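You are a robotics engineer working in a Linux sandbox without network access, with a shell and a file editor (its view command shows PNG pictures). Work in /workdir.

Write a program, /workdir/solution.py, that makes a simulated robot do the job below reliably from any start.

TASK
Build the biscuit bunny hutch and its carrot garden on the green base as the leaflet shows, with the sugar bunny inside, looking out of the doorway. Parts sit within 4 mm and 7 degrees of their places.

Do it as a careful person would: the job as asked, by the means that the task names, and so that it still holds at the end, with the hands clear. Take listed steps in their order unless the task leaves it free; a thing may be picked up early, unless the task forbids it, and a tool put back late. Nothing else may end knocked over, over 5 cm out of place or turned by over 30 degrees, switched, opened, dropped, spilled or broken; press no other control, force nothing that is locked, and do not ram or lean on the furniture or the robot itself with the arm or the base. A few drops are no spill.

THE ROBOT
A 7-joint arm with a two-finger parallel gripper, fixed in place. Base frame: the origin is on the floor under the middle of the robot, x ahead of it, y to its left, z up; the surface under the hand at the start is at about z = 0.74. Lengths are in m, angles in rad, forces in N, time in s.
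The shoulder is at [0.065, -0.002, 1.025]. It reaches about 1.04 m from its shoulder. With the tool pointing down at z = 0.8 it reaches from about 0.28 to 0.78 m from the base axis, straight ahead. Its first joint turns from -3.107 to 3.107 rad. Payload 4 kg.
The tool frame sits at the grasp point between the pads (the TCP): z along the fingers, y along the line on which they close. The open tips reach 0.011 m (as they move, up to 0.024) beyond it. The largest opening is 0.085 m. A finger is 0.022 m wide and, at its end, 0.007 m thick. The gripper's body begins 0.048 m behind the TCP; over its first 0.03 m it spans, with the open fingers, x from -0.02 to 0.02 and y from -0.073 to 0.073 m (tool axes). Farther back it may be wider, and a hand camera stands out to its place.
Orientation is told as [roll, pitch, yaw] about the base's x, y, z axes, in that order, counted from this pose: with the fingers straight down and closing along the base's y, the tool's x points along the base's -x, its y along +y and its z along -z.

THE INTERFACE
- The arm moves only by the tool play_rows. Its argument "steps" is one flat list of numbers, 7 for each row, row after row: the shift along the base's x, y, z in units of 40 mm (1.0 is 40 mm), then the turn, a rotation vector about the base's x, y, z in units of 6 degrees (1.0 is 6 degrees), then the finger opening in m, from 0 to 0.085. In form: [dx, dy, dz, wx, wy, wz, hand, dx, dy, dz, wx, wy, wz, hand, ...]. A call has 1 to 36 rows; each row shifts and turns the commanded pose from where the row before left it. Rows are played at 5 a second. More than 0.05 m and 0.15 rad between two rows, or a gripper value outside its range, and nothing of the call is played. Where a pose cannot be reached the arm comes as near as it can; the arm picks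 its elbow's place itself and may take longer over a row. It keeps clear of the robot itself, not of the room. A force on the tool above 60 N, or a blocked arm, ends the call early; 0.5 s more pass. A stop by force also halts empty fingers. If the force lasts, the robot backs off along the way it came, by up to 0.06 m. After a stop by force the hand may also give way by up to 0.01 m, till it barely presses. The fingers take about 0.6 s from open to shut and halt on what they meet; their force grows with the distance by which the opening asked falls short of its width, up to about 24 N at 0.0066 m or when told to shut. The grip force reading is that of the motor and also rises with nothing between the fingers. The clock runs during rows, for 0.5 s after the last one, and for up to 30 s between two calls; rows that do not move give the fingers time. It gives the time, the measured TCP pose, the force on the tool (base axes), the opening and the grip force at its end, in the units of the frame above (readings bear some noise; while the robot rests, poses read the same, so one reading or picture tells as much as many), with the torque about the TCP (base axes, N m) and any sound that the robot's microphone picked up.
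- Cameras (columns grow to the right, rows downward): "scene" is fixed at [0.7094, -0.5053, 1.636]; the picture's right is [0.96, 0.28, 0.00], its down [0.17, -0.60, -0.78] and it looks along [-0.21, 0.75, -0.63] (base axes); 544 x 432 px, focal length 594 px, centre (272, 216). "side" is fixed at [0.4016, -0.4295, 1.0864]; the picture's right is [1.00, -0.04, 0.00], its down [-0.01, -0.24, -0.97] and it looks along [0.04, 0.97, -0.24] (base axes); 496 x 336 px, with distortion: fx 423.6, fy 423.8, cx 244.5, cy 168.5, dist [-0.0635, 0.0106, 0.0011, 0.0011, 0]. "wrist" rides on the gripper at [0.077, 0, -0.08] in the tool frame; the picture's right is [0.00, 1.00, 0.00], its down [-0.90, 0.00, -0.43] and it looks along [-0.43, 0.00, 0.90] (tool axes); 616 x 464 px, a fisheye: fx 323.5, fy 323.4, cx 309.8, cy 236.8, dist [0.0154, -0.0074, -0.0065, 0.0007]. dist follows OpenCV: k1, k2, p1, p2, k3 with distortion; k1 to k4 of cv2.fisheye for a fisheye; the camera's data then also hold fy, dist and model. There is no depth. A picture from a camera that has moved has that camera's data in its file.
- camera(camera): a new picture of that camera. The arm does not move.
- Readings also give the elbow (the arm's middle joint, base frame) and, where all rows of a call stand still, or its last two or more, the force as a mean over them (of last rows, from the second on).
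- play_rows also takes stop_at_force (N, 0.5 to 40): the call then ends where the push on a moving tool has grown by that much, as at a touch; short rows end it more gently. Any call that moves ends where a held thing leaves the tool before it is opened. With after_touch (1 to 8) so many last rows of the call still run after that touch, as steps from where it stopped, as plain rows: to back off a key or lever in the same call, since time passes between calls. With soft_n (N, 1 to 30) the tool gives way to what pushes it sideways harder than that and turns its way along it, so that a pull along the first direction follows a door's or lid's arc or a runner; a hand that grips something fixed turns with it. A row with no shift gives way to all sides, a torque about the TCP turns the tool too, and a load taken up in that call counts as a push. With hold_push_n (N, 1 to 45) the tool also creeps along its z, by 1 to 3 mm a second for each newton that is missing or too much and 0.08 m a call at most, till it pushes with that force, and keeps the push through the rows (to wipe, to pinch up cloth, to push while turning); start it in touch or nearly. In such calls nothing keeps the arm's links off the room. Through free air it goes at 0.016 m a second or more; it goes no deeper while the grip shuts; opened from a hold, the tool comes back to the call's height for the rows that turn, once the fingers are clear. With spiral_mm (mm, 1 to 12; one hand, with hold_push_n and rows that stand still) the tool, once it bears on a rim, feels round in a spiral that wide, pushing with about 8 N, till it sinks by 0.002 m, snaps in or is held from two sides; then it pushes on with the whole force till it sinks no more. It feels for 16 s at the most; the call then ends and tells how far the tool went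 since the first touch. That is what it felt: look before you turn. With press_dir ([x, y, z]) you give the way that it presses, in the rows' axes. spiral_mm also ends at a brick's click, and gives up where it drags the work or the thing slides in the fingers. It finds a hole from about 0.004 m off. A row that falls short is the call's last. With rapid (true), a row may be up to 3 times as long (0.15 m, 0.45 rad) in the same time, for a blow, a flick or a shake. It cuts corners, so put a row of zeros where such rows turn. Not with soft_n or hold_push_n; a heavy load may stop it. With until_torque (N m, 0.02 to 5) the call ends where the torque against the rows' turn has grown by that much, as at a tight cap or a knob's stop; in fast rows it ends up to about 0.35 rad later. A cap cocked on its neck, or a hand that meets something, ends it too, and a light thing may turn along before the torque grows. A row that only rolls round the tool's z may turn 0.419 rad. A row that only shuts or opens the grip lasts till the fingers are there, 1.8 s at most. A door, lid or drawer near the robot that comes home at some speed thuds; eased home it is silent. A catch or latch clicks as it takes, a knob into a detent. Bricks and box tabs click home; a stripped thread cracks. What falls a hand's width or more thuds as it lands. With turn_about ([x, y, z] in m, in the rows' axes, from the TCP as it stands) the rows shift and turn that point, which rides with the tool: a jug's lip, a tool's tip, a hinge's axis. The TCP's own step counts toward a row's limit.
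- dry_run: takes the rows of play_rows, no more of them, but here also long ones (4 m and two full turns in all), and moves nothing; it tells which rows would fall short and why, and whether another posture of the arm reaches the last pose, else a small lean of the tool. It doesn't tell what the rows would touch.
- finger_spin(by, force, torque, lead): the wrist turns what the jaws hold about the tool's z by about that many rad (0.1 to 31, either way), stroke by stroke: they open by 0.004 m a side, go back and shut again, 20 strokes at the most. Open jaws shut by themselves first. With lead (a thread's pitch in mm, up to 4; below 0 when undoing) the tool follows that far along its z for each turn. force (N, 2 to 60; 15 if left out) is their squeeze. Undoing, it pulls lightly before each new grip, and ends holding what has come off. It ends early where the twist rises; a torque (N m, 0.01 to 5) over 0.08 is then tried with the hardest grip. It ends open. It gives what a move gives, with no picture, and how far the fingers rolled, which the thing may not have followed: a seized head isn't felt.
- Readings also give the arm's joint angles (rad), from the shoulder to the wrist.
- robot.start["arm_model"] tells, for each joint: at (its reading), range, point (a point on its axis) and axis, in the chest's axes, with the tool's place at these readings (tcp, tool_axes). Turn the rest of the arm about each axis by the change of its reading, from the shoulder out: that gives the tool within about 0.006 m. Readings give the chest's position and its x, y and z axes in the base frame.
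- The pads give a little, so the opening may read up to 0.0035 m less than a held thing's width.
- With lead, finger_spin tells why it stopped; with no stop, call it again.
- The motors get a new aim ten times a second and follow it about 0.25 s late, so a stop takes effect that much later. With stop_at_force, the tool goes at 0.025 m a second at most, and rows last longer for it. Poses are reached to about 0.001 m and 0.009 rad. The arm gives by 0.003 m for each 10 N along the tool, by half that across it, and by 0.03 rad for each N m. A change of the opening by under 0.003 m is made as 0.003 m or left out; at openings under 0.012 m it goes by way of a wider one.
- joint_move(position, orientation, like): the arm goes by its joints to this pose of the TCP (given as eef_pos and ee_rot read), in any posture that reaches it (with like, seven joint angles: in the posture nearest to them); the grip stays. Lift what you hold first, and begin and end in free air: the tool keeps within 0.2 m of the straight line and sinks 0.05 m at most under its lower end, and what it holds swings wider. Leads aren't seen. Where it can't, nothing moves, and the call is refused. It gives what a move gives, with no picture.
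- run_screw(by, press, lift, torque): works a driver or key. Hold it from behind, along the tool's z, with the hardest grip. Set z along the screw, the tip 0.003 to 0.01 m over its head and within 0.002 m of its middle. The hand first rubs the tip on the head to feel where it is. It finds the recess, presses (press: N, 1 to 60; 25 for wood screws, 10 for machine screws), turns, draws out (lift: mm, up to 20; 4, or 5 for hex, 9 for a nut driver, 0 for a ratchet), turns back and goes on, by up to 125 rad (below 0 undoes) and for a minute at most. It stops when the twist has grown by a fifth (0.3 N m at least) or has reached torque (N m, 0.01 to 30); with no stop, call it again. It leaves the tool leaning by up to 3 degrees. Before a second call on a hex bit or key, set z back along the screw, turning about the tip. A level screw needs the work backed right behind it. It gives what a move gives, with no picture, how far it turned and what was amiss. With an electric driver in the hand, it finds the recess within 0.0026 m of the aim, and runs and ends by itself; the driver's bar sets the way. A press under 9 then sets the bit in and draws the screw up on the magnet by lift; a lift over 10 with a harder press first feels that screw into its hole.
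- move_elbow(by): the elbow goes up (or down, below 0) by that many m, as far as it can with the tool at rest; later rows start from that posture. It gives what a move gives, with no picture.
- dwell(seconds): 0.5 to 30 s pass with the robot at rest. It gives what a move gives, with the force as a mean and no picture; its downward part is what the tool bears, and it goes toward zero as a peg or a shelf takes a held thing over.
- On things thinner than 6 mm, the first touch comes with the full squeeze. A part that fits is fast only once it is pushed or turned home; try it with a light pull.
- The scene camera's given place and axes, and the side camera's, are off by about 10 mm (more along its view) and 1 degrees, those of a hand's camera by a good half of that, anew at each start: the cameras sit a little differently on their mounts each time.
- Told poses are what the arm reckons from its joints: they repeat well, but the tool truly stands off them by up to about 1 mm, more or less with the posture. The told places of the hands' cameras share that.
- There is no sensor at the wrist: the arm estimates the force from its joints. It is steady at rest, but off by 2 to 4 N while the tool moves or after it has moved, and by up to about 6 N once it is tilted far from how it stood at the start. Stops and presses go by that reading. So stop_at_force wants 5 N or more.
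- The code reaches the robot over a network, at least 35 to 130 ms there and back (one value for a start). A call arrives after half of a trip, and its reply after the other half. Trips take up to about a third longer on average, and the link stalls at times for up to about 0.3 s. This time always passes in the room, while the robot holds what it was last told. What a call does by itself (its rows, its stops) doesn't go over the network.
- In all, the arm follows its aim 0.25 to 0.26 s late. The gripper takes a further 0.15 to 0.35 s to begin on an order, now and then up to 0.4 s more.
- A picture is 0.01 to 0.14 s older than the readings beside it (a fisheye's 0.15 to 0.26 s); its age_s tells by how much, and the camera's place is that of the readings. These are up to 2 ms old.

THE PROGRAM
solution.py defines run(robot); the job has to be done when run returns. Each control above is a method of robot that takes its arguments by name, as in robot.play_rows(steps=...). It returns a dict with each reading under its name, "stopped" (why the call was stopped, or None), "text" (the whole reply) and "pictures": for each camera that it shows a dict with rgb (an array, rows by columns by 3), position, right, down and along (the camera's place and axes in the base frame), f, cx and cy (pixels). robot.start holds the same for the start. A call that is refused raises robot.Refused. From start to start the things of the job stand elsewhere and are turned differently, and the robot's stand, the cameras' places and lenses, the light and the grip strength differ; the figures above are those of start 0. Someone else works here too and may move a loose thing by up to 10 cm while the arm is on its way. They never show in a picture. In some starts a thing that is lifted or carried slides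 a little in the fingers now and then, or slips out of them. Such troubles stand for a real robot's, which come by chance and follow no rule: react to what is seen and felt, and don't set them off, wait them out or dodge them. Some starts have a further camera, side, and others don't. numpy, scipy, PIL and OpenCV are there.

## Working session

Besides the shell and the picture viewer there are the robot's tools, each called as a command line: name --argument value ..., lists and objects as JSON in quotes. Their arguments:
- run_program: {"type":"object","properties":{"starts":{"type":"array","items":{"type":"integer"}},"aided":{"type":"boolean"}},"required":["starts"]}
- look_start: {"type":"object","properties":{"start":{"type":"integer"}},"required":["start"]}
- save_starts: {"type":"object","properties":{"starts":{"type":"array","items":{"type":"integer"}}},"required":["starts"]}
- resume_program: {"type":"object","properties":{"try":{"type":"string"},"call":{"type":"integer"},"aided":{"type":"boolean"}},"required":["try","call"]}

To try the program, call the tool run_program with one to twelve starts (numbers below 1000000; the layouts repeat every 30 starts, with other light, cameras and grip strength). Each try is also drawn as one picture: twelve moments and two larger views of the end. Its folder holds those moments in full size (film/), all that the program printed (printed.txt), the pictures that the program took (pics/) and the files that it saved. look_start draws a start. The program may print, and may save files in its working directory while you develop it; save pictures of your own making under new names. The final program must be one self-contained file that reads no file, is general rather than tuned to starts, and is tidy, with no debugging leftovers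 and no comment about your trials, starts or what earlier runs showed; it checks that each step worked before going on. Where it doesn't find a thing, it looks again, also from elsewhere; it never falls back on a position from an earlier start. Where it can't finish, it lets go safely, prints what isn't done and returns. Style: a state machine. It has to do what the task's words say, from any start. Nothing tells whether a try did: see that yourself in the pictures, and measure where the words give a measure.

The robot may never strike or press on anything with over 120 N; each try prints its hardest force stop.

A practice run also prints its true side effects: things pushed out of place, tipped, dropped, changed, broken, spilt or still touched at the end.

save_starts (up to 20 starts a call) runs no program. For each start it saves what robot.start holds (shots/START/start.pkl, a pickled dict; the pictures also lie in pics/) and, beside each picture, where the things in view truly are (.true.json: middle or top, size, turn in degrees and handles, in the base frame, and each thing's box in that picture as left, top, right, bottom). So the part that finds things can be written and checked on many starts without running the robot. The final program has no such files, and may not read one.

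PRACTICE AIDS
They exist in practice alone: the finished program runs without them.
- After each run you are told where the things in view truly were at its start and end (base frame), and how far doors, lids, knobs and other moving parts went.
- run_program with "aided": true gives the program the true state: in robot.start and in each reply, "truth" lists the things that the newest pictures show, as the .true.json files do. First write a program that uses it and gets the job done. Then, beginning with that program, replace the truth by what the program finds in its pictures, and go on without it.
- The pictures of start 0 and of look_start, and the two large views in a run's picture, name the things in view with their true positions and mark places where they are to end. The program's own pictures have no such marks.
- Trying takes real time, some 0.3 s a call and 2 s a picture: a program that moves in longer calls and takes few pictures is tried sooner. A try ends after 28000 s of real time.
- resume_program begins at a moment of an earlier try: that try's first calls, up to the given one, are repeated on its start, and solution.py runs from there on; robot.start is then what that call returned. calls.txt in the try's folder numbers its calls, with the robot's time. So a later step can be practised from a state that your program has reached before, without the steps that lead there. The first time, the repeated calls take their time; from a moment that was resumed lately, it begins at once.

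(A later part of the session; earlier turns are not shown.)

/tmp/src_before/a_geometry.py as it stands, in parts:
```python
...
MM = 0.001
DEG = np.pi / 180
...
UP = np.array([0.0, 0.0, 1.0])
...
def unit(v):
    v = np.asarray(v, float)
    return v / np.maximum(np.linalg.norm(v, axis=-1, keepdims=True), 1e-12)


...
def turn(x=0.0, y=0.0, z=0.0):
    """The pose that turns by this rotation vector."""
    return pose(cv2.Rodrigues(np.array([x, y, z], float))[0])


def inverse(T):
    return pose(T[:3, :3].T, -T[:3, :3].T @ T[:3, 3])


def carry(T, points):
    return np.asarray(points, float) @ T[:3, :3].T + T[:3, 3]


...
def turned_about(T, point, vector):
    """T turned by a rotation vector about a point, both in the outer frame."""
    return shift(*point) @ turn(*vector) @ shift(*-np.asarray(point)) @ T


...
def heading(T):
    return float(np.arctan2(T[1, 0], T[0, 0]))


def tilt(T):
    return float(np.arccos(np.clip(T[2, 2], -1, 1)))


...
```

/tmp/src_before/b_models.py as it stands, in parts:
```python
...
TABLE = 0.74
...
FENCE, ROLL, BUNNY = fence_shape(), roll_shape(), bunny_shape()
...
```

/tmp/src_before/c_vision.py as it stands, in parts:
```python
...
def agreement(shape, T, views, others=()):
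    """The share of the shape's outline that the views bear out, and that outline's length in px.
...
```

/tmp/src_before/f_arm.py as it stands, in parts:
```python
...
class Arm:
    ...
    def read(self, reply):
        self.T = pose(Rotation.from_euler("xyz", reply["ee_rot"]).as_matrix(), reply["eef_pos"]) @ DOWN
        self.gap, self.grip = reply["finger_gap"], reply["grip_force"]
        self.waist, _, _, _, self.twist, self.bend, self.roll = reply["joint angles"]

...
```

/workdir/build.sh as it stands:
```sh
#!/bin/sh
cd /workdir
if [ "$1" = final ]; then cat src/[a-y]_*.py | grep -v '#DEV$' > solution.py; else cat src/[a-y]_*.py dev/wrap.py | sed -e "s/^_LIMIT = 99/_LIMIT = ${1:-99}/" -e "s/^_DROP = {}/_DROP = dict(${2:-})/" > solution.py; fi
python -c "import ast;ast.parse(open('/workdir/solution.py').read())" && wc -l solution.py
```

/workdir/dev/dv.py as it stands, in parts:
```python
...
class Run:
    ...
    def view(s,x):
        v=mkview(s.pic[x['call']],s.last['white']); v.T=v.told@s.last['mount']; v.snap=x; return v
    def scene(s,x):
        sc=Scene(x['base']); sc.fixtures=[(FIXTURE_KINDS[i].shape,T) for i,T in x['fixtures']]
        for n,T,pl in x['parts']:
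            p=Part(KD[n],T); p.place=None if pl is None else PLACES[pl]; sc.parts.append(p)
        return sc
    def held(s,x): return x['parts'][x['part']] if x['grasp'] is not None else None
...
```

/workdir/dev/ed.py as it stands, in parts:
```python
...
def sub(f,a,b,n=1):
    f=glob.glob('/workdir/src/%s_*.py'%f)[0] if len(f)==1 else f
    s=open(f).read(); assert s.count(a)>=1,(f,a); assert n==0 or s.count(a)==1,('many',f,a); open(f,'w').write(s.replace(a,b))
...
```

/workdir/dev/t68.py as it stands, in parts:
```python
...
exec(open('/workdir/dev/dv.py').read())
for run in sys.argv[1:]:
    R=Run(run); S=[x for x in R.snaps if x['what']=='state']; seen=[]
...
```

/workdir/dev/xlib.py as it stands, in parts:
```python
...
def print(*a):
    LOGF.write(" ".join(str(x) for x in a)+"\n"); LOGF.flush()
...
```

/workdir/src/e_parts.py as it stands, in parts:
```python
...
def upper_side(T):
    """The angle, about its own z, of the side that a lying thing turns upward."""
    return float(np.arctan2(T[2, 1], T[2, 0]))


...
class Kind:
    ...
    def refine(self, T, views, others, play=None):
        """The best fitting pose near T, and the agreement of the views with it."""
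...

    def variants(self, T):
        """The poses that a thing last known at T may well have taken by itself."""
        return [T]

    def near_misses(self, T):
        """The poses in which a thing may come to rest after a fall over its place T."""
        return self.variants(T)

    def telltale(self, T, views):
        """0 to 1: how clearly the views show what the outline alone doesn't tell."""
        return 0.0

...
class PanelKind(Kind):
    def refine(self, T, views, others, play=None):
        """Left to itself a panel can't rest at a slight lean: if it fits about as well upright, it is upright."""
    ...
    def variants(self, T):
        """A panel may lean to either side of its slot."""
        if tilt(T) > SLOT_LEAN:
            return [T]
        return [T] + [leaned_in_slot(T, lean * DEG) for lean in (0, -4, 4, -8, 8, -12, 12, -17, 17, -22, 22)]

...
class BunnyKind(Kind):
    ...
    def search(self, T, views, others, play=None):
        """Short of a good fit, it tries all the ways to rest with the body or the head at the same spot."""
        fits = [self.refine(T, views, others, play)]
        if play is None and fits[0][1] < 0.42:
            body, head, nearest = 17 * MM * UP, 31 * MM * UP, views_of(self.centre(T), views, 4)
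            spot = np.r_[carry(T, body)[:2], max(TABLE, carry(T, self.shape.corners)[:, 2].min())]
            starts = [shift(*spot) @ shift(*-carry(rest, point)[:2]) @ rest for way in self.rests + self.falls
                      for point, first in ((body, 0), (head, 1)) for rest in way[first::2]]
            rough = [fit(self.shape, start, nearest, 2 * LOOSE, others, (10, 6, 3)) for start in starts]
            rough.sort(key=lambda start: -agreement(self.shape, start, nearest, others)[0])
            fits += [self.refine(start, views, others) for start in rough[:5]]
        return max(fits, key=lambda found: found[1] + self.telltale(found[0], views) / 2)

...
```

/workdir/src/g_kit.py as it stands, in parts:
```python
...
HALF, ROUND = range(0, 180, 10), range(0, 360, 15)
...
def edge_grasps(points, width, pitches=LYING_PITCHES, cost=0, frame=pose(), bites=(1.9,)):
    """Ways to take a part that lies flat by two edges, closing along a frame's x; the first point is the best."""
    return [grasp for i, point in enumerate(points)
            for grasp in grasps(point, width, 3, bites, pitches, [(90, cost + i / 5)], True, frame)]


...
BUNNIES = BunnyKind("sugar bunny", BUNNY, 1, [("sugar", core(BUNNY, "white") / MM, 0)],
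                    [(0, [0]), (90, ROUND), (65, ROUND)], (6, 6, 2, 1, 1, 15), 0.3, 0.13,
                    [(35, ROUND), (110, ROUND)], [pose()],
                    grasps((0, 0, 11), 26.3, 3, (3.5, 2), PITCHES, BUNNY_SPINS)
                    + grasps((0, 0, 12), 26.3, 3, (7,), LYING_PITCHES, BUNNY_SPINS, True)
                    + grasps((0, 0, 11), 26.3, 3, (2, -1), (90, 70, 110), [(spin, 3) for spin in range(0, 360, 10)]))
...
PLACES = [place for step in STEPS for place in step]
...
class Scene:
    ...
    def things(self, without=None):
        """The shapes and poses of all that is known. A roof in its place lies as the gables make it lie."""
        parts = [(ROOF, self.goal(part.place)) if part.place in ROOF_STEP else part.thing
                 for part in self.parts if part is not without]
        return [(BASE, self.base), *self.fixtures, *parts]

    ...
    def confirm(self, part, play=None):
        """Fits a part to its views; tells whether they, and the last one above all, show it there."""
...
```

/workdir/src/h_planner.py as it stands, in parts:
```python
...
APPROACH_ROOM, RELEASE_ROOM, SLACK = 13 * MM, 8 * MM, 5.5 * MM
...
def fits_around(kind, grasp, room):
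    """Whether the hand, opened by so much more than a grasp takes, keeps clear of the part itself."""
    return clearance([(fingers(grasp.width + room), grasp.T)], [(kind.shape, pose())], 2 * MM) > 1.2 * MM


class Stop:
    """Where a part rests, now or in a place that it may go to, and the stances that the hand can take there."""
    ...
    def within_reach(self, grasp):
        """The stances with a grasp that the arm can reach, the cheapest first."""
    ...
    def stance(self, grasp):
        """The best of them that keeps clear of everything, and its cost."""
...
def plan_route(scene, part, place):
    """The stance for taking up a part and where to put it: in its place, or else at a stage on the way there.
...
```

```bash
cd /workdir && cat src/h_planner.py; cat dev/ed.py; cat dev/t88.py; cat dev/t87.py
```

```text
# ---------------------------------------------------------------------------------------------
# Planning: grasps, ways and points of view
# ---------------------------------------------------------------------------------------------

APPROACH_ROOM, RELEASE_ROOM, SLACK = 13 * MM, 8 * MM, 5.5 * MM
FAIR_COST, STAGE_COST, DETOUR = 6.0, 4.0, 0.07
# How a roof that is not the right way up may be set down, in degrees about its x and y
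ROOF_LEANS = np.array([(35, 0), (65, 0), (0, 45), (160, 0)])
# Set down at this lean, the bunny rocks onto its foot by itself
BUNNY_LEAN = 20 * DEG


def strain(T):
    """A cost for how awkwardly the arm holds a pose."""
    span, bend, roll = posture(T)
    slant = np.pi - tilt(T)
    return (slant / 2 + slant ** 2 + 2 * max(0, abs(roll) - 2.4) + 4 * max(0, 0.3 - bend)
            + 15 * max(0, span - 0.715, 0.35 - span))


class Stance:
    """How the hand stands at a part that has pose T; its cost is inf if it can't.

    held: the tool while it holds the part. At the end of the arm's reach it leans about the part's foot.
    loose: the tool with the part free between the fingers; it leans about the finger tips instead.
    clear: the tool drawn back till the tips are past the part.
    leeway: how much wider the fingers stand around a panel that leans away from them in its slot.
    """

    def __init__(self, kind, T, grasp, room, cost=0.0):
        self.kind, self.T, self.grasp, self.room, self.cost = kind, T, grasp, room, np.inf
        self.held = self.loose = ideal = T @ grasp.T
        self.lean = self.leeway = 0.0
        if ideal[2, 2] > -0.45 or self.opening > WIDE_OPEN:
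            return
        tips = carry(ideal, (0, 0, tip_reach(grasp.width)))
        if not reachable(ideal):
            rocked = abs(lean_of(T)) if is_slotted(kind, T) else 0.0
            self.held = leaned(ideal, T[:3, 3], 10 * DEG + rocked)
            self.loose = leaned(ideal, tips, 13 * DEG + 1.4 * rocked)
            if self.held is None or self.loose is None or not reachable(self.held):
                return
            self.lean, askew = (length(offset(ideal, tool)[3:]) for tool in (self.held, self.loose))
            self.leeway = 70 * MM * max(0.0, askew - 13 * DEG)
        back = ((tips - carry(T, kind.shape.corners)) @ ideal[:3, 2]).max() + 15 * MM
        self.clear = within_reach(self.loose @ shift(z=-np.clip(back, 45 * MM, 65 * MM)))
        if reachable(self.clear):
            self.cost = cost + strain(self.held) + 9 * self.lean

    @property
    def opening(self):
        return self.grasp.width + self.room + self.leeway

    def moved(self, move):
        """The same stance after a small move of the part."""
        stance = Stance(self.kind, move @ self.T, self.grasp, self.room)
        if stance.cost == np.inf:
            tools = self.held, self.loose, self.clear
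            stance.held, stance.loose, stance.clear = (within_reach(move @ T) for T in tools)
            stance.lean, stance.leeway = self.lean, self.leeway
        return stance

    def lifted(self, height):
        """The tool with the part raised straight up."""
        return within_reach(raised(self.held, height), self.T[:3, 3] + height * UP)

    def crowding(self, obstacles):
        """A cost for how near the hand comes to other things; inf if it would touch one."""
        poses = [self.loose, *line(self.loose, self.clear, 25 * MM), self.lifted(20 * MM)]
        ground, others = ([thing for thing in obstacles if thing[0].flat == flat] for flat in (True, False))
        jaws = [(fingers(self.grasp.width), self.held)] + [(fingers(self.opening), T) for T in poses]
        cost = 0.0
        for bodies, things, least, ample in (
                (jaws, ground, 0.4 * MM, 3 * MM), (jaws, others, 0.7 * MM, 8 * MM),
                ([(WRIST, T) for T in poses], obstacles + [(self.kind.shape, self.T)], 6 * MM, 20 * MM)):
            gap = clearance(bodies, things, ample)
            if gap < least:
                return np.inf
            cost += (ample / gap - 1) / 3
        return cost


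@lru_cache(maxsize=None)
def fits_around(kind, grasp, room):
    """Whether the hand, opened by so much more than a grasp takes, keeps clear of the part itself."""
    return clearance([(fingers(grasp.width + room), grasp.T)], [(kind.shape, pose())], 2 * MM) > 1.2 * MM


class Stop:
    """Where a part rests, now or in a place that it may go to, and the stances that the hand can take there."""

    def __init__(self, scene, part, place=None):
        self.kind, self.place, self.obstacles = part.kind, place, scene.obstacles(part)
        self.options, self.best, self.bumps = {}, {}, part.bumps if place is None else []
        T = part.T if place is None else scene.goal(place)
        if self.kind.is_round and tilt(T) > 10 * DEG:
            T = T @ turn(z=upper_side(T))
        # Where the fingers need the room, a small part is let go a little high.
        drops = (0, 2, 4) if place in PLACES and self.kind in (BUNNIES, CARROTS) else (0,)
        self.poses = [(drop / 5, raised(T, drop * MM) @ twin) for drop in drops for twin in self.kind.twins]
        self.rooms = [(0, APPROACH_ROOM), (1 / 3, RELEASE_ROOM)] if place is None else [(0, RELEASE_ROOM)]

    def within_reach(self, grasp):
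        """The stances with a grasp that the arm can reach, the cheapest first."""
        if grasp not in self.options:
            poses = [(cost + 2 * sum(bump @ T[:3, :3] @ grasp.T[:3, 2] > 0.95 for bump in self.bumps), T)
                     for cost, T in self.poses if T[2, :3] @ grasp.T[:3, 2] < -0.45]
            stances = [Stance(self.kind, T, grasp, room, cost + more) for cost, T in poses for more, room in self.rooms]
            self.options[grasp] = sorted((s for s in stances if s.cost < np.inf), key=lambda stance: stance.cost)
        return self.options[grasp]

    def stance(self, grasp):
        """The best of them that keeps clear of everything, and its cost."""
        if grasp not in self.best:
            best = None, np.inf
            for stance in self.within_reach(grasp):
                if stance.cost < best[1] and fits_around(self.kind, grasp, stance.room):
                    cost = stance.cost + stance.crowding(self.obstacles)
                    best = min(best, (stance, cost), key=lambda entry: entry[1])
            self.best[grasp] = best
        return self.best[grasp]


def link(start, end, limit=np.inf):
    """The best stance for taking a part from one stop to another, and the whole cost, if that is under the limit."""
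    best = None
    for grasp in start.kind.grasps:
        if grasp.cost < limit and start.within_reach(grasp) and end.within_reach(grasp):
            if grasp.cost + start.within_reach(grasp)[0].cost + end.within_reach(grasp)[0].cost < limit:
                stance, cost = start.stance(grasp)
                if grasp.cost + cost < limit and grasp.cost + cost + end.stance(grasp)[1] < limit:
                    best, limit = stance, grasp.cost + cost + end.stance(grasp)[1]
    return best, limit


def best_pair(scene, parts, places):
    """The part and the place to go on with, and a stance for taking it there directly if there is one.

    A part that is in a place already comes first. Of those that lie askew, small ones go early, while there is
    room to bring them in aslant, and panels go last.
    """
    best, limit = None, np.inf
    for (rank, place), part in itertools.product(enumerate(places), parts):
        there = length(part.centre - part.kind.centre(scene.goal(place))) < 12 * MM
        bias = rank / 2 - 40 * there + part.is_askew * (12 if part.kind in PANEL_KINDS else -12)
        stance, cost = link(Stop(scene, part), Stop(scene, part, place), min(10, limit - bias))
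        if bias + cost < limit - 1e-9:
            best, limit = (part, place, stance), bias + cost
    return best


def free_spots(scene, part, count=3):
    """Points on the table or the tray, in the base's frame, that have the most room around them."""
    things = [(shape, inverse(scene.base) @ T) for shape, T in scene.things(part)]
    points = np.array([(u, v, 0) for u in np.arange(-0.33, 0.37, 0.015) for v in np.arange(-0.2, 0.06, 0.015)])
    room = np.full(len(points), 0.1)
    for shape, T in things:
        if shape is TRAY.shape:
            beyond = (np.abs(carry(inverse(T), points)) - shape.high)[:, :2].max(1)
            points[beyond < 0, 2] = shape.high[2]
            room = np.minimum(room, 3 * (np.abs(beyond) - part.kind.shape.radius) + 0.04)
        else:
            corners = carry(T, shape.corners)[:, :2]
            sides = ConvexHull(corners).equations
            room = np.minimum(room, (points[:, :2] @ sides[:, :2].T + sides[:, 2]).max(1))
    distance = np.linalg.norm(carry(scene.base, points)[:, :2], axis=1)
    merit = room - np.abs(distance - 0.55) / 4 - np.maximum(BRINK - points[:, 1], 0)
    spots = []
    for i in np.argsort(-merit):
        if len(spots) < count and room[i] > part.kind.shape.radius + 6 * MM:
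            if all(length(points[i] - spot) > 0.08 for spot in spots):
                spots.append(points[i])
    return spots


def stages(scene, part):
    """Stops at which a part may be set down on its way, to be taken up with another grasp."""
    kind = part.kind
    places = [slot for slot in SPARE_SLOTS if slot.kind is kind
              and not lies_within(carry(scene.goal(slot), (0, 0, 20 * MM)), scene.things(part))]
    side = 90 * DEG if kind in PANEL_KINDS else upper_side(part.T)
    slope = np.clip(tilt(part.T), 90 * DEG, 100 * DEG) if kind is BUNNIES else 90 * DEG
    lying = turn(y=-slope) @ turn(z=-side)
    leaning = turn(y=-BUNNY_LEAN) @ turn(z=-side)
    rests = [lying] + {BUNNIES: [pose(), leaning], FENCES: [pose()], WALLS: [turn(y=90 * DEG)]}.get(kind, [])
    if kind is ROOFS:
        rests = [pose()] + [turn(*lean * DEG) for lean in ROOF_LEANS if tilt(part.T) > 50 * DEG]
    for spot, rest in itertools.product(free_spots(scene, part), rests):
        rest = shift(*-carry(rest, kind.shape.middle)[:2], -carry(rest, kind.shape.corners)[:, 2].min()) @ rest
        places += [Place("a free spot", kind, spot / MM, 0, turn(z=yaw * DEG) @ rest) for yaw in range(0, 360, 45)]
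    return [Stop(scene, part, place) for place in places]


def plan_route(scene, part, place):
    """The stance for taking up a part and where to put it: in its place, or else at a stage on the way there.

    With no place given any stage will do. Both are None if there is no route.
    A stage costs more for each time that it has led nowhere.
    """
    def onward_cost(stop):
        if goal is None:
            return 0
        if part.kind is ROOFS and tilt(stop.place.T) < 90 * DEG:
            # Set down on an edge with its knob up, a roof lies down flat by itself.
            return 2 + 2 * tilt(stop.place.T)
        if part.kind is BUNNIES and np.isclose(tilt(stop.place.T), BUNNY_LEAN):
            return 1
        return link(stop, goal, cost - STAGE_COST)[1]

    start = Stop(scene, part)
    goal = place and Stop(scene, part, place)
    stance, cost = link(start, goal) if goal else (None, np.inf)
    best = (stance, place) if stance else (None, None)
    if cost < FAIR_COST or not any(start.stance(grasp)[0] for grasp in part.kind.grasps):
        return best
    others = stages(scene, part)
    toll = {stop: STAGE_COST * (1 + scene.visits(stop.place)) for stop in others}
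    rest = {stop: toll[stop] + onward_cost(stop) for stop in others}
    onward = sorted((stop for stop in others if rest[stop] < np.inf), key=rest.get)
    for stop in onward:
        stance, first = link(start, stop, cost - rest[stop])
        if stance:
            best, cost = (stance, stop.place), first + rest[stop]
    for stop in others if cost == np.inf else ():
        stance, first = link(start, stop, cost - STAGE_COST - toll[stop])
        for then in onward if stance else ():
            linked, second = link(stop, then, cost - first - toll[stop] - rest[then])
            if linked:
                best, cost = (stance, stop.place), first + toll[stop] + second + rest[then]
    return best


def in_the_way(scene, part, place):
    """A part nearby that can be moved, and without which there would be a route for this one."""
    for other in sorted(scene.parts, key=lambda other: length(other.centre - part.centre))[1:4]:
        if other.place is None and plan_route(scene.without(other), part, place)[0]:
            if plan_route(scene, other, None)[0]:
                return other
    return None


def plan_way(start, roll, goal, shapes, obstacles, detours):
    """Poses from start to goal along which the shapes (each with its pose on the tool) keep clear.

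    The detours tell, for both ends, how far the way may swing toward the robot.
    """
    def gap(poses):
        return clearance([(shape, T @ mount) for T in poses for shape, mount in shapes], obstacles, 0.02)

    ample = min(0.018, gap([start]) - MM, gap([goal]) - MM)
    top, best = max(start[2, 3], goal[2, 3]), (0.0, None)
    rises, paces = (0, 0.03, 0.06, 0.1, 0.15, 0.2), ((0, 1), (0, 0.3), (0.7, 1))
    for rise, inward, pace in itertools.product(rises, ((0, 0), detours), paces):
        A, B = (within_reach(shift(*-detour * unit([*T[:2, 3], 0]) + UP * (top + rise - T[2, 3])) @ T)
                for T, detour in zip((start, goal), inward))
        up, down = line(start, A, 0.025), line(B, goal, 0.025)
        across = [within_reach(T) for T in sweep_to(A, B, roll, pace)]
        way = up + across + down
        if all(abs(posture(T)[1]) < 2.05 for T in way):
            middle = gap(across)
            if middle > min(best[0], 0.018):
                whole = gap([T for P, Q in zip(way, way[1:]) for T in line(P, Q, 0.015, 0.07)])
                if middle >= 0.018 and whole >= ample:
                    return way
                best = max(best, (whole, way), key=lambda entry: entry[0])
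    return best[1]


def has_room(scene, T):
    """Whether the arm can bring the open hand to a pose, well clear of everything."""
    return reachable(T) and clearance([(fingers(WIDE_OPEN), T), (WRIST, T)], scene.obstacles(), 0.02) > 0.018


def plan_overview(scene, point, bearing, slant, distance):
    """A tool pose that sees a point toward a bearing, from at least a distance; None if there is none."""
    ray = ray_toward(bearing, slant)
    poses = (looking_at(point, ray, bearing, distance + more) for more in np.arange(0, 0.16, 0.03))
    return next((T for T in poses if has_room(scene, T)), None)


def plan_view(scene, point, bearings, roll, nearest=0.17):
    """A tool pose that sees a point closely, looking toward about one of the bearings; None if there is none."""
    options = []
    for bearing, turned, slant, more, facing in itertools.product(
            bearings, (0, -25, 25), (40, 25), (0, 0.05, 0.11), range(0, 360, 30)):
        ray = ray_toward(bearing + turned * DEG, slant * DEG)
        T = looking_at(point, ray, bearing + facing * DEG, nearest + more)
        bent = np.arccos(min(1, (T @ CAMERA)[:3, 2] @ ray))
        cost = strain(T) + abs(posture(T)[2] - roll) / 6 + abs(turned) / 60 + (40 - slant) / 40 + 6 * more + 2 * bent
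        options.append((cost, T))
    free = (T for _, T in sorted(options, key=lambda option: option[0]) if has_room(scene, T))
    around = [thing for thing in scene.things() if not lies_within(point, [thing])]
    fallback = None
    for T in itertools.islice(free, 40):
        eye = (T @ CAMERA)[:3, 3]
        if not hidden(eye, point[None], around).any():
            return T
        if fallback is None and not hidden(eye, point[None], scene.fixtures).any():
            fallback = T
    return fallback
import glob
def sub(f,a,b,n=1):
    f=glob.glob('/workdir/src/%s_*.py'%f)[0] if len(f)==1 else f
    s=open(f).read(); assert s.count(a)>=1,(f,a); assert n==0 or s.count(a)==1,('many',f,a); open(f,'w').write(s.replace(a,b))
def between(f,a,b,new):
    f=glob.glob('/workdir/src/%s_*.py'%f)[0] if len(f)==1 else f
    s=open(f).read(); i=s.index(a); j=s.index(b,i+1) if b else len(s); open(f,'w').write(s[:i]+new+s[j:])
exec(open('/workdir/dev/dv.py').read())
R=Run('037_start0'); S=R.snaps
idx=[i for i,x in enumerate(S) if x['what']=='state' and x['state']=='approach']
i=idx[3]; a=S[i]; sc=R.scene(a); p=sc.parts[a['part']]; B=inverse(sc.base)
print((carry(B,p.centre)*1e3).round(),tilt(p.T)/DEG,upper_side(p.T)/DEG,(B@p.T)[:3,2])
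vs=[R.view(x) for x in S[i-3:i]]
tile([draw(v,[p.thing],sc.things(p),pad=70,size=420) for v in vs],'b.png',3)
# how many stages does a fallen bunny take
exec(open('/workdir/dev/dv.py').read())
import os,multiprocessing as mp
def settle(T,level):
    if tilt(T)<25*DEG: return T
    z=T[:3,2]; S=turned_about(T,BUNNIES.centre(T),unit(np.cross(UP,z))*(99.5*DEG-tilt(T)))
    return shift(z=level-1.9*MM-carry(S,BUNNY.corners)[:,2].min())@S
def work(job):
    d,seed=job; rng=np.random.default_rng(seed); R=Run.__new__(Run)
    a=[x for x in pickle.load(open(d+'/calls.pkl','rb'))['snaps'] if x['state']=='choose'][0]; sc=R.scene(a)
    p=[p for p in sc.parts if p.kind is BUNNIES][0]; up=rng.choice([80,100,90,-100,-80,179,5])
    while True:
        p.T=settle(sc.base@shift(rng.uniform(-.25,.36),rng.uniform(-.22,.03),0)@turn(z=rng.uniform(0,7))@turn(y=-90*DEG)@turn(z=-up*DEG),TABLE)
        if clearance([p.thing],sc.things(p),.01)>.006: break
    out='%s up%4d at %4.0f %4.0f:'%(d[-3:],up,*carry(inverse(sc.base),p.centre)[:2]*1e3)
    for n in range(6):
        s,to=plan_route(sc,p,PLACES[0])
        if s is None: return out+' NONE'
        e=Stop(sc,p,to).stance(s.grasp)[0]; out+=' %s%.0f/%.0f b%.1f'%('G' if to is PLACES[0] else 'U' if tilt(to.T)<.1 else 'R' if tilt(to.T)<.5 else 'L',180-tilt(s.held)/DEG,180-tilt(e.held)/DEG,min(posture(s.held)[1],posture(e.held)[1]))
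        if to is PLACES[0] or tilt(to.T)<.5: return out
        sc.stages.append(to); G=sc.goal(to); p.T=settle(G,carry(G,BUNNY.corners)[:,2].min())
    return out+' LOOP'
ds=[d for d in sorted(glob.glob('/workdir/runs/02[0-3]_*')) if os.path.exists(d+'/calls.pkl') and 'choose' in open(d+'/dev.txt').read()]
with mp.Pool(2) as P:
    for r in P.imap(work,[(d,i) for i,d in enumerate(ds[:int(sys.argv[1])])]): print(r,flush=True)
```

```bash
cd /workdir && export OMP_NUM_THREADS=1 && cp -r src dev/src_v3 && cat > /tmp/e1.py <<'EOF'
exec(open('/workdir/dev/ed.py').read())
sub('e','''        fits = [self.refine(T, views, others, play)]
        if play is None and fits[0][1] < 0.42:
''','''        fits = [self.refine(start, views, others, play) for start in self.variants(T)]
        if play is None and max(share for _, share in fits) < 0.42:
''')
sub('e','''    def telltale(self, T, views):
        return np.clip(face_evidence''','''    def variants(self, T):
        """From a slight lean it rocks onto its foot."""
        if not 8 * DEG < tilt(T) < 30 * DEG:
            return [T]
        rim = min(carry(T, self.shape.corners), key=lambda corner: corner[2])
        return [turned_about(T, rim, unit(np.cross(T[:3, 2], UP)) * tilt(T)), T]

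    def telltale(self, T, views):
        return np.clip(face_evidence''')
EOF
python /tmp/e1.py && ./build.sh && cat dev/dv.py && grep -n "def turned_about" -A6 src/a_geometry.py && grep -n "BUNNY = " -B2 -A12 src/b_models.py; ls runs | tail -20; grep -n "free spot\|SETBACK\|STATE\|confirmed" runs/037_start13/dev.txt | head -5; head -c 3000 runs/037_start13/dev.txt
```

```text
2572 solution.py
import glob,pickle,sys,time,json
for _f in sorted(glob.glob('/workdir/src/[a-y]_*.py')): exec(compile(open(_f).read(),_f,'exec'))
from PIL import Image,ImageDraw
np.set_printoptions(linewidth=200,precision=2,suppress=True)
def loadlog(run,tags=None):
    L=pickle.load(open(f'/workdir/runs/{run}/log.pkl','rb'))
    w=np.median([View(l['pic']).white for l in L[:13] if l['cam']=='wrist'],0)
    V=[]
    for l in L:
        v=View(l['pic'],w,[(fingers(l['gap']),pose(l['R'],l['p']))]) if l['cam']=='wrist' else View(l['pic']); v.tool=pose(l['R'],l['p']) if l['cam']=='wrist' else None; v.tag=l['tag']; v.truth=l['truth']; v.rgb=l['pic']['rgb']; V.append(v)
    return V
def tpose(t,z=None):
    return shift(t['centre'][0],t['centre'][1],t['foot_top_z'][0] if z is None else z)@turn(z=t['yaw']*DEG)
def draw(view,items,others=(),sc=4,pad=14,size=None,gain=1.0,meas=True,full=False):
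    O=[Outline(s,T,view,others) for s,T in items]
    allp=np.vstack([view.project(carry(T,s.corners)) for s,T in items])
    lo=np.maximum(allp.min(0)-pad,0).astype(int); hi=np.minimum(allp.max(0)+pad,view.size).astype(int)
    if full or (hi<=lo+4).any(): lo=np.array([0,0]);hi=view.size
    if size: sc=size/max(hi-lo)
    im=Image.fromarray(np.clip(view.image*210*gain,0,255).astype(np.uint8)).crop((*lo,*hi)).resize(tuple(((hi-lo)*sc).astype(int)),Image.BICUBIC); d=ImageDraw.Draw(im)
    for o in O:
        if not len(o.span): continue
        uv=(view.project(o.points)-lo+0.5)*sc; m,s=o.measure(2)
        for (x,y),mm,ss in zip(uv,m,s):
            d.rectangle([x-.8,y-.8,x+.8,y+.8],fill=(0,255,255) if (ss>0.3 and abs(mm)<1.3) or not meas else (0,0,255))
    return im
def tile(ims,f,cols=3):
    w=max(i.size[0] for i in ims);h=max(i.size[1] for i in ims);W=Image.new('RGB',(w*cols,h*((len(ims)+cols-1)//cols)))
    for j,im in enumerate(ims): W.paste(im,((j%cols)*w,(j//cols)*h))
    W.save('/workdir/view/'+f)
def calibrated(run,n=13):
    V=loadlog(run); t=[t for t in V[0].truth if t['name']=='garden base'][0]; T,M=calibrate(tpose(t),V[:n])
    for v in V[n:]:
        if v.tool is not None: v.T=v.told@M
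    return V,T,M
def rect(view,T,xr,yr,res=0.12,grid=10,y=0,gain=1.0,plane='xz'):
    xs=np.arange(xr[0],xr[1],res); ys=np.arange(yr[1],yr[0],-res); X,Y=np.meshgrid(xs,ys)
    P=np.stack([X,0*X+y,Y] if plane=='xz' else [X,Y,0*X+y],-1)*MM; uv=view.project(carry(T,P)).astype(np.float32)
    im=cv2.remap(view.rgb,uv[...,0],uv[...,1],cv2.INTER_CUBIC); im=Image.fromarray(np.clip(im*1.5*gain,0,255).astype(np.uint8)); d=ImageDraw.Draw(im)
    for x in np.arange(np.ceil(xr[0]/grid),xr[1]/grid)*grid:
        d.text(((x-xr[0])/res-6,0),'%d'%x,fill=(255,255,0))
        for y in np.arange(np.ceil(yr[0]/grid),yr[1]/grid)*grid:
            a,b=(x-xr[0])/res,(yr[1]-y)/res; d.line([a-2,b,a+2,b],fill=(0,255,255)); d.line([a,b-2,a,b+2],fill=(0,255,255))
    for y in np.arange(np.ceil(yr[0]/grid),yr[1]/grid)*grid: d.text((0,(yr[1]-y)/res-5),'%d'%y,fill=(255,255,0))
    return im
def tf(V,name):
    out=[]
    for v in V:
        for t in (v.truth or []):
            if t['name']==name and not any(t['centre']==u['centre'] for u in out): out.append(t)
    return out
SC=np.array([MM,MM,MM,DEG,DEG,DEG])
def rundir(run):
    return run if run.startswith('/') else sorted(glob.glob(f'/workdir/runs/*{run}'))[-1]
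def tool_of(r): return pose(Rotation.from_euler("xyz", r["ee_rot"]).as_matrix(), r["eef_pos"]) @ DOWN
def loadcalls(run):
    d=rundir(run); L=pickle.load(open(d+'/calls.pkl','rb')); out=[]; last=L['start']; n=0
    for name,kw,r in L['calls']:
        if not isinstance(r,dict): continue
        if 'eef_pos' in r: last=r
        if name=='camera':
            for c,p in r['pictures'].items(): out.append((c,p,tool_of(last),last['finger_gap'],r.get('truth')))
    files={c:sorted(glob.glob(d+f'/pics/*_{c}.png'),key=lambda f:int(f.split('/')[-1].split('_')[0]))[1:] for c in ('wrist','scene','side')}
    res=[]
    for c,p,tool,gap,truth in out:
        f=files[c].pop(0); res.append(dict(cam=c,pic=p,file=f,tool=tool,gap=gap,truth=truth,n=int(f.split('/')[-1].split('_')[0])))
    return L,res
def mkview(l,white=None):
    p=dict(l['pic']); p['rgb']=np.array(Image.open(l['file']).convert('RGB'))
    v=View(p,white,[(fingers(l['gap']),l['tool'])]) if l['cam']=='wrist' else View(p)
    v.tool=l['tool'] if l['cam']=='wrist' else None; v.gap=l['gap']
    v.truth=l['truth']; v.rgb=p['rgb']; v.n=l['n']; return v
def survey(run,n=12,skip=0):
    L,P=loadcalls(run); P=[p for p in P if p['cam']=='wrist'][skip:skip+n]
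    w=np.median([mkview(p).white for p in P],0); V=[mkview(p,w) for p in P]
    truth=L['start']['truth']; t=[t for t in truth if t['name']=='garden base'][0]
    B,M=calibrate(tpose(t),V); return V,B,M,truth
SHAPES={'garden base':BASE,'window gable':WINDOW_GABLE,'doorway gable':DOORWAY_GABLE,'biscuit wall':WALL,'sugar fence':FENCE,'marzipan carrot':CARROT,'biscuit roof':ROOF,'wafer roll':ROLL,'sugar bunny':BUNNY}
def truth_pose(t):
    if t['name']=='wafer roll': return shift(*t['centre'])@turn(z=t['yaw']*DEG)@turn(x=90*DEG)
    return tpose(t)
def anysurvey(run):
    import os
    if run[:3] in('013','015'): return survey(run,13,1)
    if os.path.exists(rundir(run)+'/calls.pkl'): return survey(run)
    V,B,M=calibrated(rundir(run).split('/')[-1]); return V[:13],B,M,V[0].truth
RUNS=['start%d'%i for i in range(100,110)]
OLD=['008_start0','008_start7','008_start9','008_start13','009_start5','009_start14']
KD={k.name:k for k in PART_KINDS}
class Run:
    def __init__(s,run):
        s.dir=rundir(run); s.L,s.P=loadcalls(run); s.snaps=s.L['snaps']
        cams=[i+1 for i,c in enumerate(s.L['calls']) if c[0]=='camera']; s.pic=dict(zip(cams,s.P))
        s.views=[x for x in s.snaps if x['what']=='view']; s.last=s.snaps[-1]
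    def view(s,x):
        v=mkview(s.pic[x['call']],s.last['white']); v.T=v.told@s.last['mount']; v.snap=x; return v
    def scene(s,x):
        sc=Scene(x['base']); sc.fixtures=[(FIXTURE_KINDS[i].shape,T) for i,T in x['fixtures']]
        for n,T,pl in x['parts']:
            p=Part(KD[n],T); p.place=None if pl is None else PLACES[pl]; sc.parts.append(p)
        return sc
    def held(s,x): return x['parts'][x['part']] if x['grasp'] is not None else None
def surveys(R):
    out=[];cur=None
    for x in R.snaps:
        if x['what']=='state':
            if cur: out.append((cur,x))
            cur=[] if x['state']=='survey' else None
        elif cur is not None: cur.append(x)
    return [([R.view(x) for x in xs],after) for xs,after in out]
78:def turned_about(T, point, vector):
79-    """T turned by a rotation vector about a point, both in the outer frame."""
80-    return shift(*point) @ turn(*vector) @ shift(*-np.asarray(point)) @ T
81-
82-
83-def upright_on(axis):
84-    """A rotation whose z is the given axis."""
75-WINDOW_GABLE, DOORWAY_GABLE = gable_shape(False), gable_shape(True)
76-WALL = Shape([Solid(panel(rectangle(0, 29.6, 57.5, 59.2), 6.2), "biscuit")])
77:FENCE, ROLL, BUNNY = fence_shape(), roll_shape(), bunny_shape()
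78-ROOF = Shape([Solid(slab(rectangle(0, 0, 53.2, 97.2), 0, 5.8), "biscuit"),
79-              Solid(slab(rectangle(0, 0, 49.8, 93.8), 5.9, 7.3), "pink"),
80-              Solid(lathe([(7.4, 7.4), (7.4, 19.2), (5.9, 21.9), (2.5, 23.3)], 16), "lime")],
81-             spacing=2.5 * MM, creases=False)
82-CARROT = Shape([Solid(lathe([(4, 0), (6.1, 12), (7.4, 27), (6.9, 32.7), (3.7, 34.8)], 16), "orange"),
83-                Solid(lathe([(2, 33.8), (5.4, 46), (3.9, 47)], 8), "leaf")], creases=False)
84-
85-LEAFLET = Shape([Solid([(x, y, z) for x in (-210, 210) for y, z in ((0, 0), (141, 265), (141, 0))], "white")],
86-                spacing=8 * MM, creases=False)
87-BOTTLE = Shape([Solid(lathe([(17, 0), (17, 62)], 12), "coloured"),
88-                Solid(lathe([(17, 62), (17, 72), (4, 102)], 12), "white")], spacing=5 * MM, creases=False)
89-
031_start321
031_start322
031_start323
031_start324
031_start325
031_start326
031_start327
031_start328
031_start329
032_start328
033_start328
034_start328
035_start328
036_start328
037_start0
037_start13
037_start22
037_start26
037_start28
037_start7
15:   SETBACK forced: the held thing left the tool
24:   plan 1.1+0.5 to a free spot slant 49/30 lean 0.0/0.0 open 39 roll 2.3/-0.0
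30:   SETBACK stopped in row 7: the held thing left the tool; the commanded pose is now the measured one
39:   plan 1.2+0.5 to a free spot slant 48/30 lean 0.0/0.0 open 39 roll 2.5/-0.0
47:   SETBACK the sugar bunny is not yet in its place
find_base  [0] t0 cpu1
survey  [3] t4 cpu1
   stock fix 11112 able:2 able:1 wall:1,1 ence:2,2,2 roof:2,2 roll:1 rrot:1,1,0,1 unny:2 door [1.0, 0.0]
choose  [30] t50 cpu16
locate sugar bunny [30] t50 cpu17
   fit  bunny 0.55 0.49 [-0.3 -0.4  0.6 -0.2 -0.5  1.8] err [ 0. -1.  0.] y2 t1/0 face 2.1
approach  [36] t79 cpu17
   plan 0.0+0.0 to the bunny slant 1/0 lean 0.0/0.0 open 39 roll -2.1/-0.0
   fit  bunny 0.57 0.61 [ 0.1 -0.1  0.2  0.   0.  -0.7] err [ 0. -1.  0.] y1 t1/0 face 2.1
pick  [39] t86 cpu18
   gap 25.2 grip 4.9
carry_over  [47] t98 cpu18
   FORCED sugar bunny 19
     STOP 48 forced: the held thing left the tool
   SETBACK forced: the held thing left the tool
recover  [48] t104 cpu19
survey  [50] t108 cpu19
   base 0.76 27660 [ 0.2  0.   0.1  0.  -0.1 -0.1]
   stock fix 11112 able:1 able:1 wall:1,1 ence:1,2,2 roof:1,2 roll:1 rrot:1,2,1,1 unny:1 door [1.0, 0.0]
choose  [84] t172 cpu34
locate sugar bunny [84] t172 cpu35
   fit  bunny 0.52 0.50 [-0.2 -0.1 -0.2 -0.1  1.1 -3.9] err [ 1.  1. -1.] y2 t99/98 face 1.0
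approach  [91] t205 cpu35
   plan 1.1+0.5 to a free spot slant 49/30 lean 0.0/0.0 open 39 roll 2.3/-0.0
   fit  bunny 0.52 0.53 [ 0.   0.  -0.2  0.1 -0.1 -0.4] err [ 1.  1. -1.] y3 t99/98 face 1.4
pick  [94] t219 cpu41
   gap 25.2 grip 5.0
carry_over  [103] t231 cpu41
     STOP 104 stopped in row 7: the held thing left the tool; the commanded pose is now the measured one
   SETBACK stopped in row 7: the held thing left the tool; the commanded pose is now the measured one
recover  [104] t232 cpu41
survey  [105] t235 cpu41
   base 0.78 28122 [0.  0.1 0.2 0.  0.  0. ]
   stock fix 11113 able:2 able:1 wall:1,2 ence:2,1,2 roof:1,1 roll:1 rrot:1,1,1,1 unny:1 door [1.0, 0.0]
choose  [139] t299 cpu87
locate sugar bunny [139] t299 cpu88
   fit  bunny 0.57 0.58 [0.2 0.2 0.1 0.6 0.3 0.9] err [1. 1. 0.] y-2 t98/99 face 0.9
approach  [146] t348 cpu88
   plan 1.2+0.5 to a free spot slant 48/30 lean 0.0/0.0 open 39 roll 2.5/-0.0
   fit  bunny 0.58 0.60 [ 0.   0.   0.  -0.1  0.   0.3] err [1. 1. 0.] y-4 t98/99 face 1.0
pick  [149] t360 cpu93
   gap 25.6 grip 5.3
carry_over  [158] t373 cpu93
put  [159] t377 cpu93
   put False [-1.   0.2 -0.2]
release  [163] t382 cpu93
   SETBACK the sugar bunny is not yet in its place
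choose  [166] t387 cpu93
locate sugar bunny [166] t387 cpu94
   fit  bunny 0.15 0.08 [  8.6   4.8   3.   15.7 -37.  -22.9] err [-2. -6.  2.] y-24 t20/0 face 1.2
   SETBACK the sugar bunny is not where it was
survey  [173] t406 cpu98
   base 0.82 26007 [ 0.1 -0.2 -0.1  0.   0.   0. ]
   stock fix 11113 able:2 able:1 wall:1,1 ence:1,2,1 roof:1,2 roll:1 rrot:1,1,1,1 unny:1 door [1.0, 0.0]
choose  [206] t474 cpu116
locate sugar bunny [206] t474 cpu116
   fit  bunny 0.32 0.20 [-0.1 -0.4  0.1 -0.3  0.1 -1.2] err [0. 0. 1.] y-2 t1/0 face 2.4
approach  [213] t513 cpu120
   plan 0.0+0.0 to the bunny slant 1/0 lean 0.0/0.0 open 39 roll 0.9/2.3
   fit  bunny 0.34 0.34 [ 0.   0.   0.1  0.  -0.1  1.6] err [1. 0. 1.] y-0 t1/0 face 4.1
pick  [216] 
```

```bash
cd /workdir && export OMP_NUM_THREADS=1 && cat > dev/t89.py <<'EOF'
# refit of the bunny after the leaning stage
exec(open('/workdir/dev/dv.py').read())
for run in ('037_start13','037_start26','037_start7','037_start22','037_start28','037_start0'):
    R=Run(run); S=R.snaps
    for i,a in enumerate(S):
        if a['what']=='state' and a['state']=='locate':
            sc=R.scene(a); p=sc.parts[a['part']]
            if p.kind is BUNNIES and 15*DEG<tilt(p.T)<25*DEG:
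                j=i+1; vs=[]
                while j<len(S) and S[j]['what']=='view': vs.append(R.view(S[j])); j+=1
                tr=[t for x in S[i+1:j] for t in (R.pic[x['call']]['truth'] or []) if t['name']=='sugar bunny']
                p.views=vs; T0=p.T; t0=time.time(); ok=sc.confirm(p)
                v=BUNNIES.variants(T0)[0]
                print(run,len(vs),ok,'tilt %.1f'%(tilt(p.T)/DEG),'share %.2f'%agreement(BUNNY,p.T,vs,sc.things(p))[0],'err',(p.T[:2,3]-tr[-1]['centre'][:2])*1e3 if tr else None,'start err',(v[:2,3]-tr[-1]['centre'][:2])*1e3 if tr else None, 'z',(v[2,3]-tr[-1]['foot_top_z'][0])*1e3 if tr else None,'yaw',heading(p.T)/DEG,tr[-1]['yaw'] if tr else None,'%.1fs'%(time.time()-t0))
EOF
cat > /tmp/stub.py <<'EOF'
EOF
grep -n "^def _" dev/wrap.py | head -20; sed -i 's/^for run in/_confirmed=lambda *a:None\n_note=lambda *a:None\nfor run in/' dev/t89.py; python dev/t89.py
```

```text
10:def _note(*a):
12:def _r(v): return (np.asarray(v) / MM_DEG).round(1) + 0.0
13:def _snap(job):
19:def _state(job, state):
25:def _true(part, T=None):
33:def _seen(job, view):
36:def _off(sc, part, place, goal, angle):
39:def _plan(job, a):
42:def _confirmed(scene, part, T, share, last):
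44:def _stock(job, views):
037_start13 3 True tilt 1.0 share 0.34 err [-0.22  0.62] start err [-2.81 -3.28] z -1.224165143081657 yaw -139.20997174413696 -138.0 4.6s
037_start26 3 True tilt 0.6 share 0.35 err [0.1  0.75] start err [-1.09 -1.06] z -0.9826445835386943 yaw -24.951689782578153 -24.0 4.9s
037_start7 3 True tilt 0.5 share 0.58 err [-0.28  0.41] start err [-2.07 -0.55] z -0.3720964267875937 yaw 141.8109502236806 142.0 0.4s
```

```bash
cd /workdir && export OMP_NUM_THREADS=1 && sed -n 55,76p src/b_models.py && cat > dev/t90.py <<'EOF'
exec(open('/workdir/dev/dv.py').read())
_confirmed=lambda *a:None
_note=lambda *a:None
R=Run('037_start0'); S=R.snaps
idx=[i for i,x in enumerate(S) if x['what']=='state' and x['state']=='approach']
i=idx[3]; a=S[i]; sc=R.scene(a); p=sc.parts[a['part']]; B=inverse(sc.base)
print((carry(B,p.centre)*1e3).round(),tilt(p.T)/DEG,upper_side(p.T)/DEG,(B@p.T)[:3,2], BUNNY.high/MM, BUNNY.low/MM)
t=time.time(); print(plan_route(sc,p,PLACES[0]),time.time()-t)
for H in (51,):
  for bites in ((7,4),):
    extra=[g for spin in ROUND for g in edge_grasps([(0,0,H/2)],H,(90,),4,turn(z=spin*DEG)@turn(y=90*DEG),bites)]
    st=Stop(sc,p)
    for g in extra:
        w=st.within_reach(g)
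        if w: print('%.0f'%(180-tilt(w[0].held)/DEG),fits_around(BUNNIES,g,RELEASE_ROOM),st.stance(g)[1], 'tcp z %.1f'%((w[0].held[2,3]-TABLE)/MM))
    BUNNIES.grasps+=extra
    t=time.time(); s,to=plan_route(sc,p,PLACES[0]); print(s,to and (to.name,tilt(to.T)/DEG),time.time()-t)
EOF
python dev/t90.py
```

```text
def roll_shape():
    cuts = np.r_[-45, np.repeat(np.arange(-36, 37, 12), 2) + np.tile([-1.5, 1.5], 7), 45]
    return Shape([Solid(slab(circle(0, 0, 6.5 + i % 2 / 10, 12), *cuts[i:i + 2]), ("wafer", "cocoa")[i % 2])
                  for i in range(15)], spacing=3 * MM)


def bunny_shape():
    """The bunny looks along its -y."""
    solids = [Solid(lathe([(12, 0), (13, 5.8), (13.3, 11.5), (11.6, 16.2), (9.6, 20.1), (6.3, 24)]), "white"),
              Solid(egg((0, -2.5, 29.6), (9.2, 9.2, 8.3)), "white"),
              Solid(egg((0, 12, 9.3), (3.2, 3.2, 3.2), 4, 8), "white"),
              Solid(egg((0, -11.9, 29), (1.5, 0.5, 1.2), 3, 6), "rose")]
    for x in (-4.3, 4.3):
        eye = carry(turn(-0.3, 0, x / 9), egg((0, 0, 0), (1.3, 0.3, 1.3), 3, 8)) + (x, -10.6, 32.1)
        solids += [Solid(egg((x, -0.3, 43), (3.6, 1.6, 8.4), 6, 8), "white"),
                   Solid(egg((x, -2.1, 43), (1.8, 0.3, 6), 5, 6), "rose"), Solid(eye, "dark")]
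    return Shape(solids, creases=False)


WINDOW_GABLE, DOORWAY_GABLE = gable_shape(False), gable_shape(True)
WALL = Shape([Solid(panel(rectangle(0, 29.6, 57.5, 59.2), 6.2), "biscuit")])
[-148.  -50.   14.] 91.9335559006312 100.40486680720338 [-0.39  0.92 -0.03] [13.14 14.79 51.28] [-13.14 -13.14   0.  ]
(None, None) 0.32880187034606934
11 True inf tcp z 25.6
11 True inf tcp z 28.5
5 True inf tcp z 25.8
5 True inf tcp z 28.8
20 True inf tcp z 25.0
20 True inf tcp z 27.9
35 True inf tcp z 23.4
35 True inf tcp z 25.9
50 True inf tcp z 21.0
50 True inf tcp z 23.0
55 True inf tcp z 19.9
55 True inf tcp z 21.6
40 True inf tcp z 22.6
40 True inf tcp z 24.9
25 True inf tcp z 24.5
25 True inf tcp z 27.2
None None 0.21493268013000488
```

```bash
cd /workdir && ./build.sh final && awk 'length>120' solution.py | wc -l && grep -n "DEV\|_note\|_state(\|open(\|truth\|pickle\|print(" solution.py; python -m pyflakes solution.py 2>/dev/null; md5sum solution.py; cp solution.py dev/final_v4.py; cat dev/chk.py; sed -n 1,40p solution.py
```

```text
2461 solution.py
0
2075:            print(f"Giving up: {reason}.")
2457:        print("Not in place: " + ", ".join(missing) if missing else "The hutch and its garden are built.")
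8fdaf536edc2074804d683cf742faf6b  solution.py
# true end places (mm, degrees) against the leaflet's: base, window, doorway, 2 walls, 3 fences, 4 carrots, 2 roofs, roll, bunny
exec(open('/workdir/dev/dv.py').read())
KS=[WINDOW_GABLES,DOORWAY_GABLES]+[WALLS]*2+[FENCES]*3+[CARROTS]*4+[ROOFS]*2+[ROLLS,BUNNIES]
Z=[792,792,774,774,763,763,763,767,767,767,767,835,835,849,775]
for line_ in open(sys.argv[1]):
    s,rest=line_.split(':'); rows=[list(map(float,r.split())) for r in rest.split(';')]; assert len(rows)==16,s
    B=shift(rows[0][0]*MM,rows[0][1]*MM,TABLE)@turn(z=rows[0][2]*DEG); D=[];A=[];used=set()
    for k,r,z in zip(KS,rows[1:],Z):
        c=np.array([r[0],r[1],z])*MM; pl=min((p for p in PLACES if p.kind is k),key=lambda p:length(k.centre(B@p.T)-c)); used.add(pl)
        D.append(length(k.centre(B@pl.T)-c)/MM)
        want=rows[0][2]+(90 if abs(pl.T[1,0])>.9 and k is not ROLLS else 0); per=360 if k is BUNNIES else 180
        A.append(0 if k is CARROTS else abs((r[2]-want+per/2)%per-per/2))
    print(s,'places',len(used),'worst %.1f mm (%s), %.0f deg (%s)'%(max(D),KS[np.argmax(D)].name,max(A),KS[np.argmax(A)].name))
"""Builds the biscuit bunny hutch and its carrot garden.

The parts are known by their shapes. The wrist camera finds them by fitting those shapes to the
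edges in its pictures, on the table and in their places. A small planner picks grasps and ways
that keep the hand clear of everything else, and a state machine takes the leaflet's steps in
order, checking each one before it goes on.
"""
import itertools
from functools import cached_property, lru_cache

import cv2
import numpy as np
from scipy import ndimage
from scipy.spatial import ConvexHull
from scipy.spatial.transform import Rotation

MM = 0.001
DEG = np.pi / 180
MM_DEG = np.array([MM, MM, MM, DEG, DEG, DEG])
UP = np.array([0.0, 0.0, 1.0])


# ---------------------------------------------------------------------------------------------
# Poses: 4 x 4 matrices
# ---------------------------------------------------------------------------------------------

def unit(v):
    v = np.asarray(v, float)
    return v / np.maximum(np.linalg.norm(v, axis=-1, keepdims=True), 1e-12)


def length(v):
    return float(np.linalg.norm(v))


def wrap(angle):
    return (angle + np.pi) % (2 * np.pi) - np.pi


def pose(rotation=np.eye(3), position=(0.0, 0.0, 0.0)):
```

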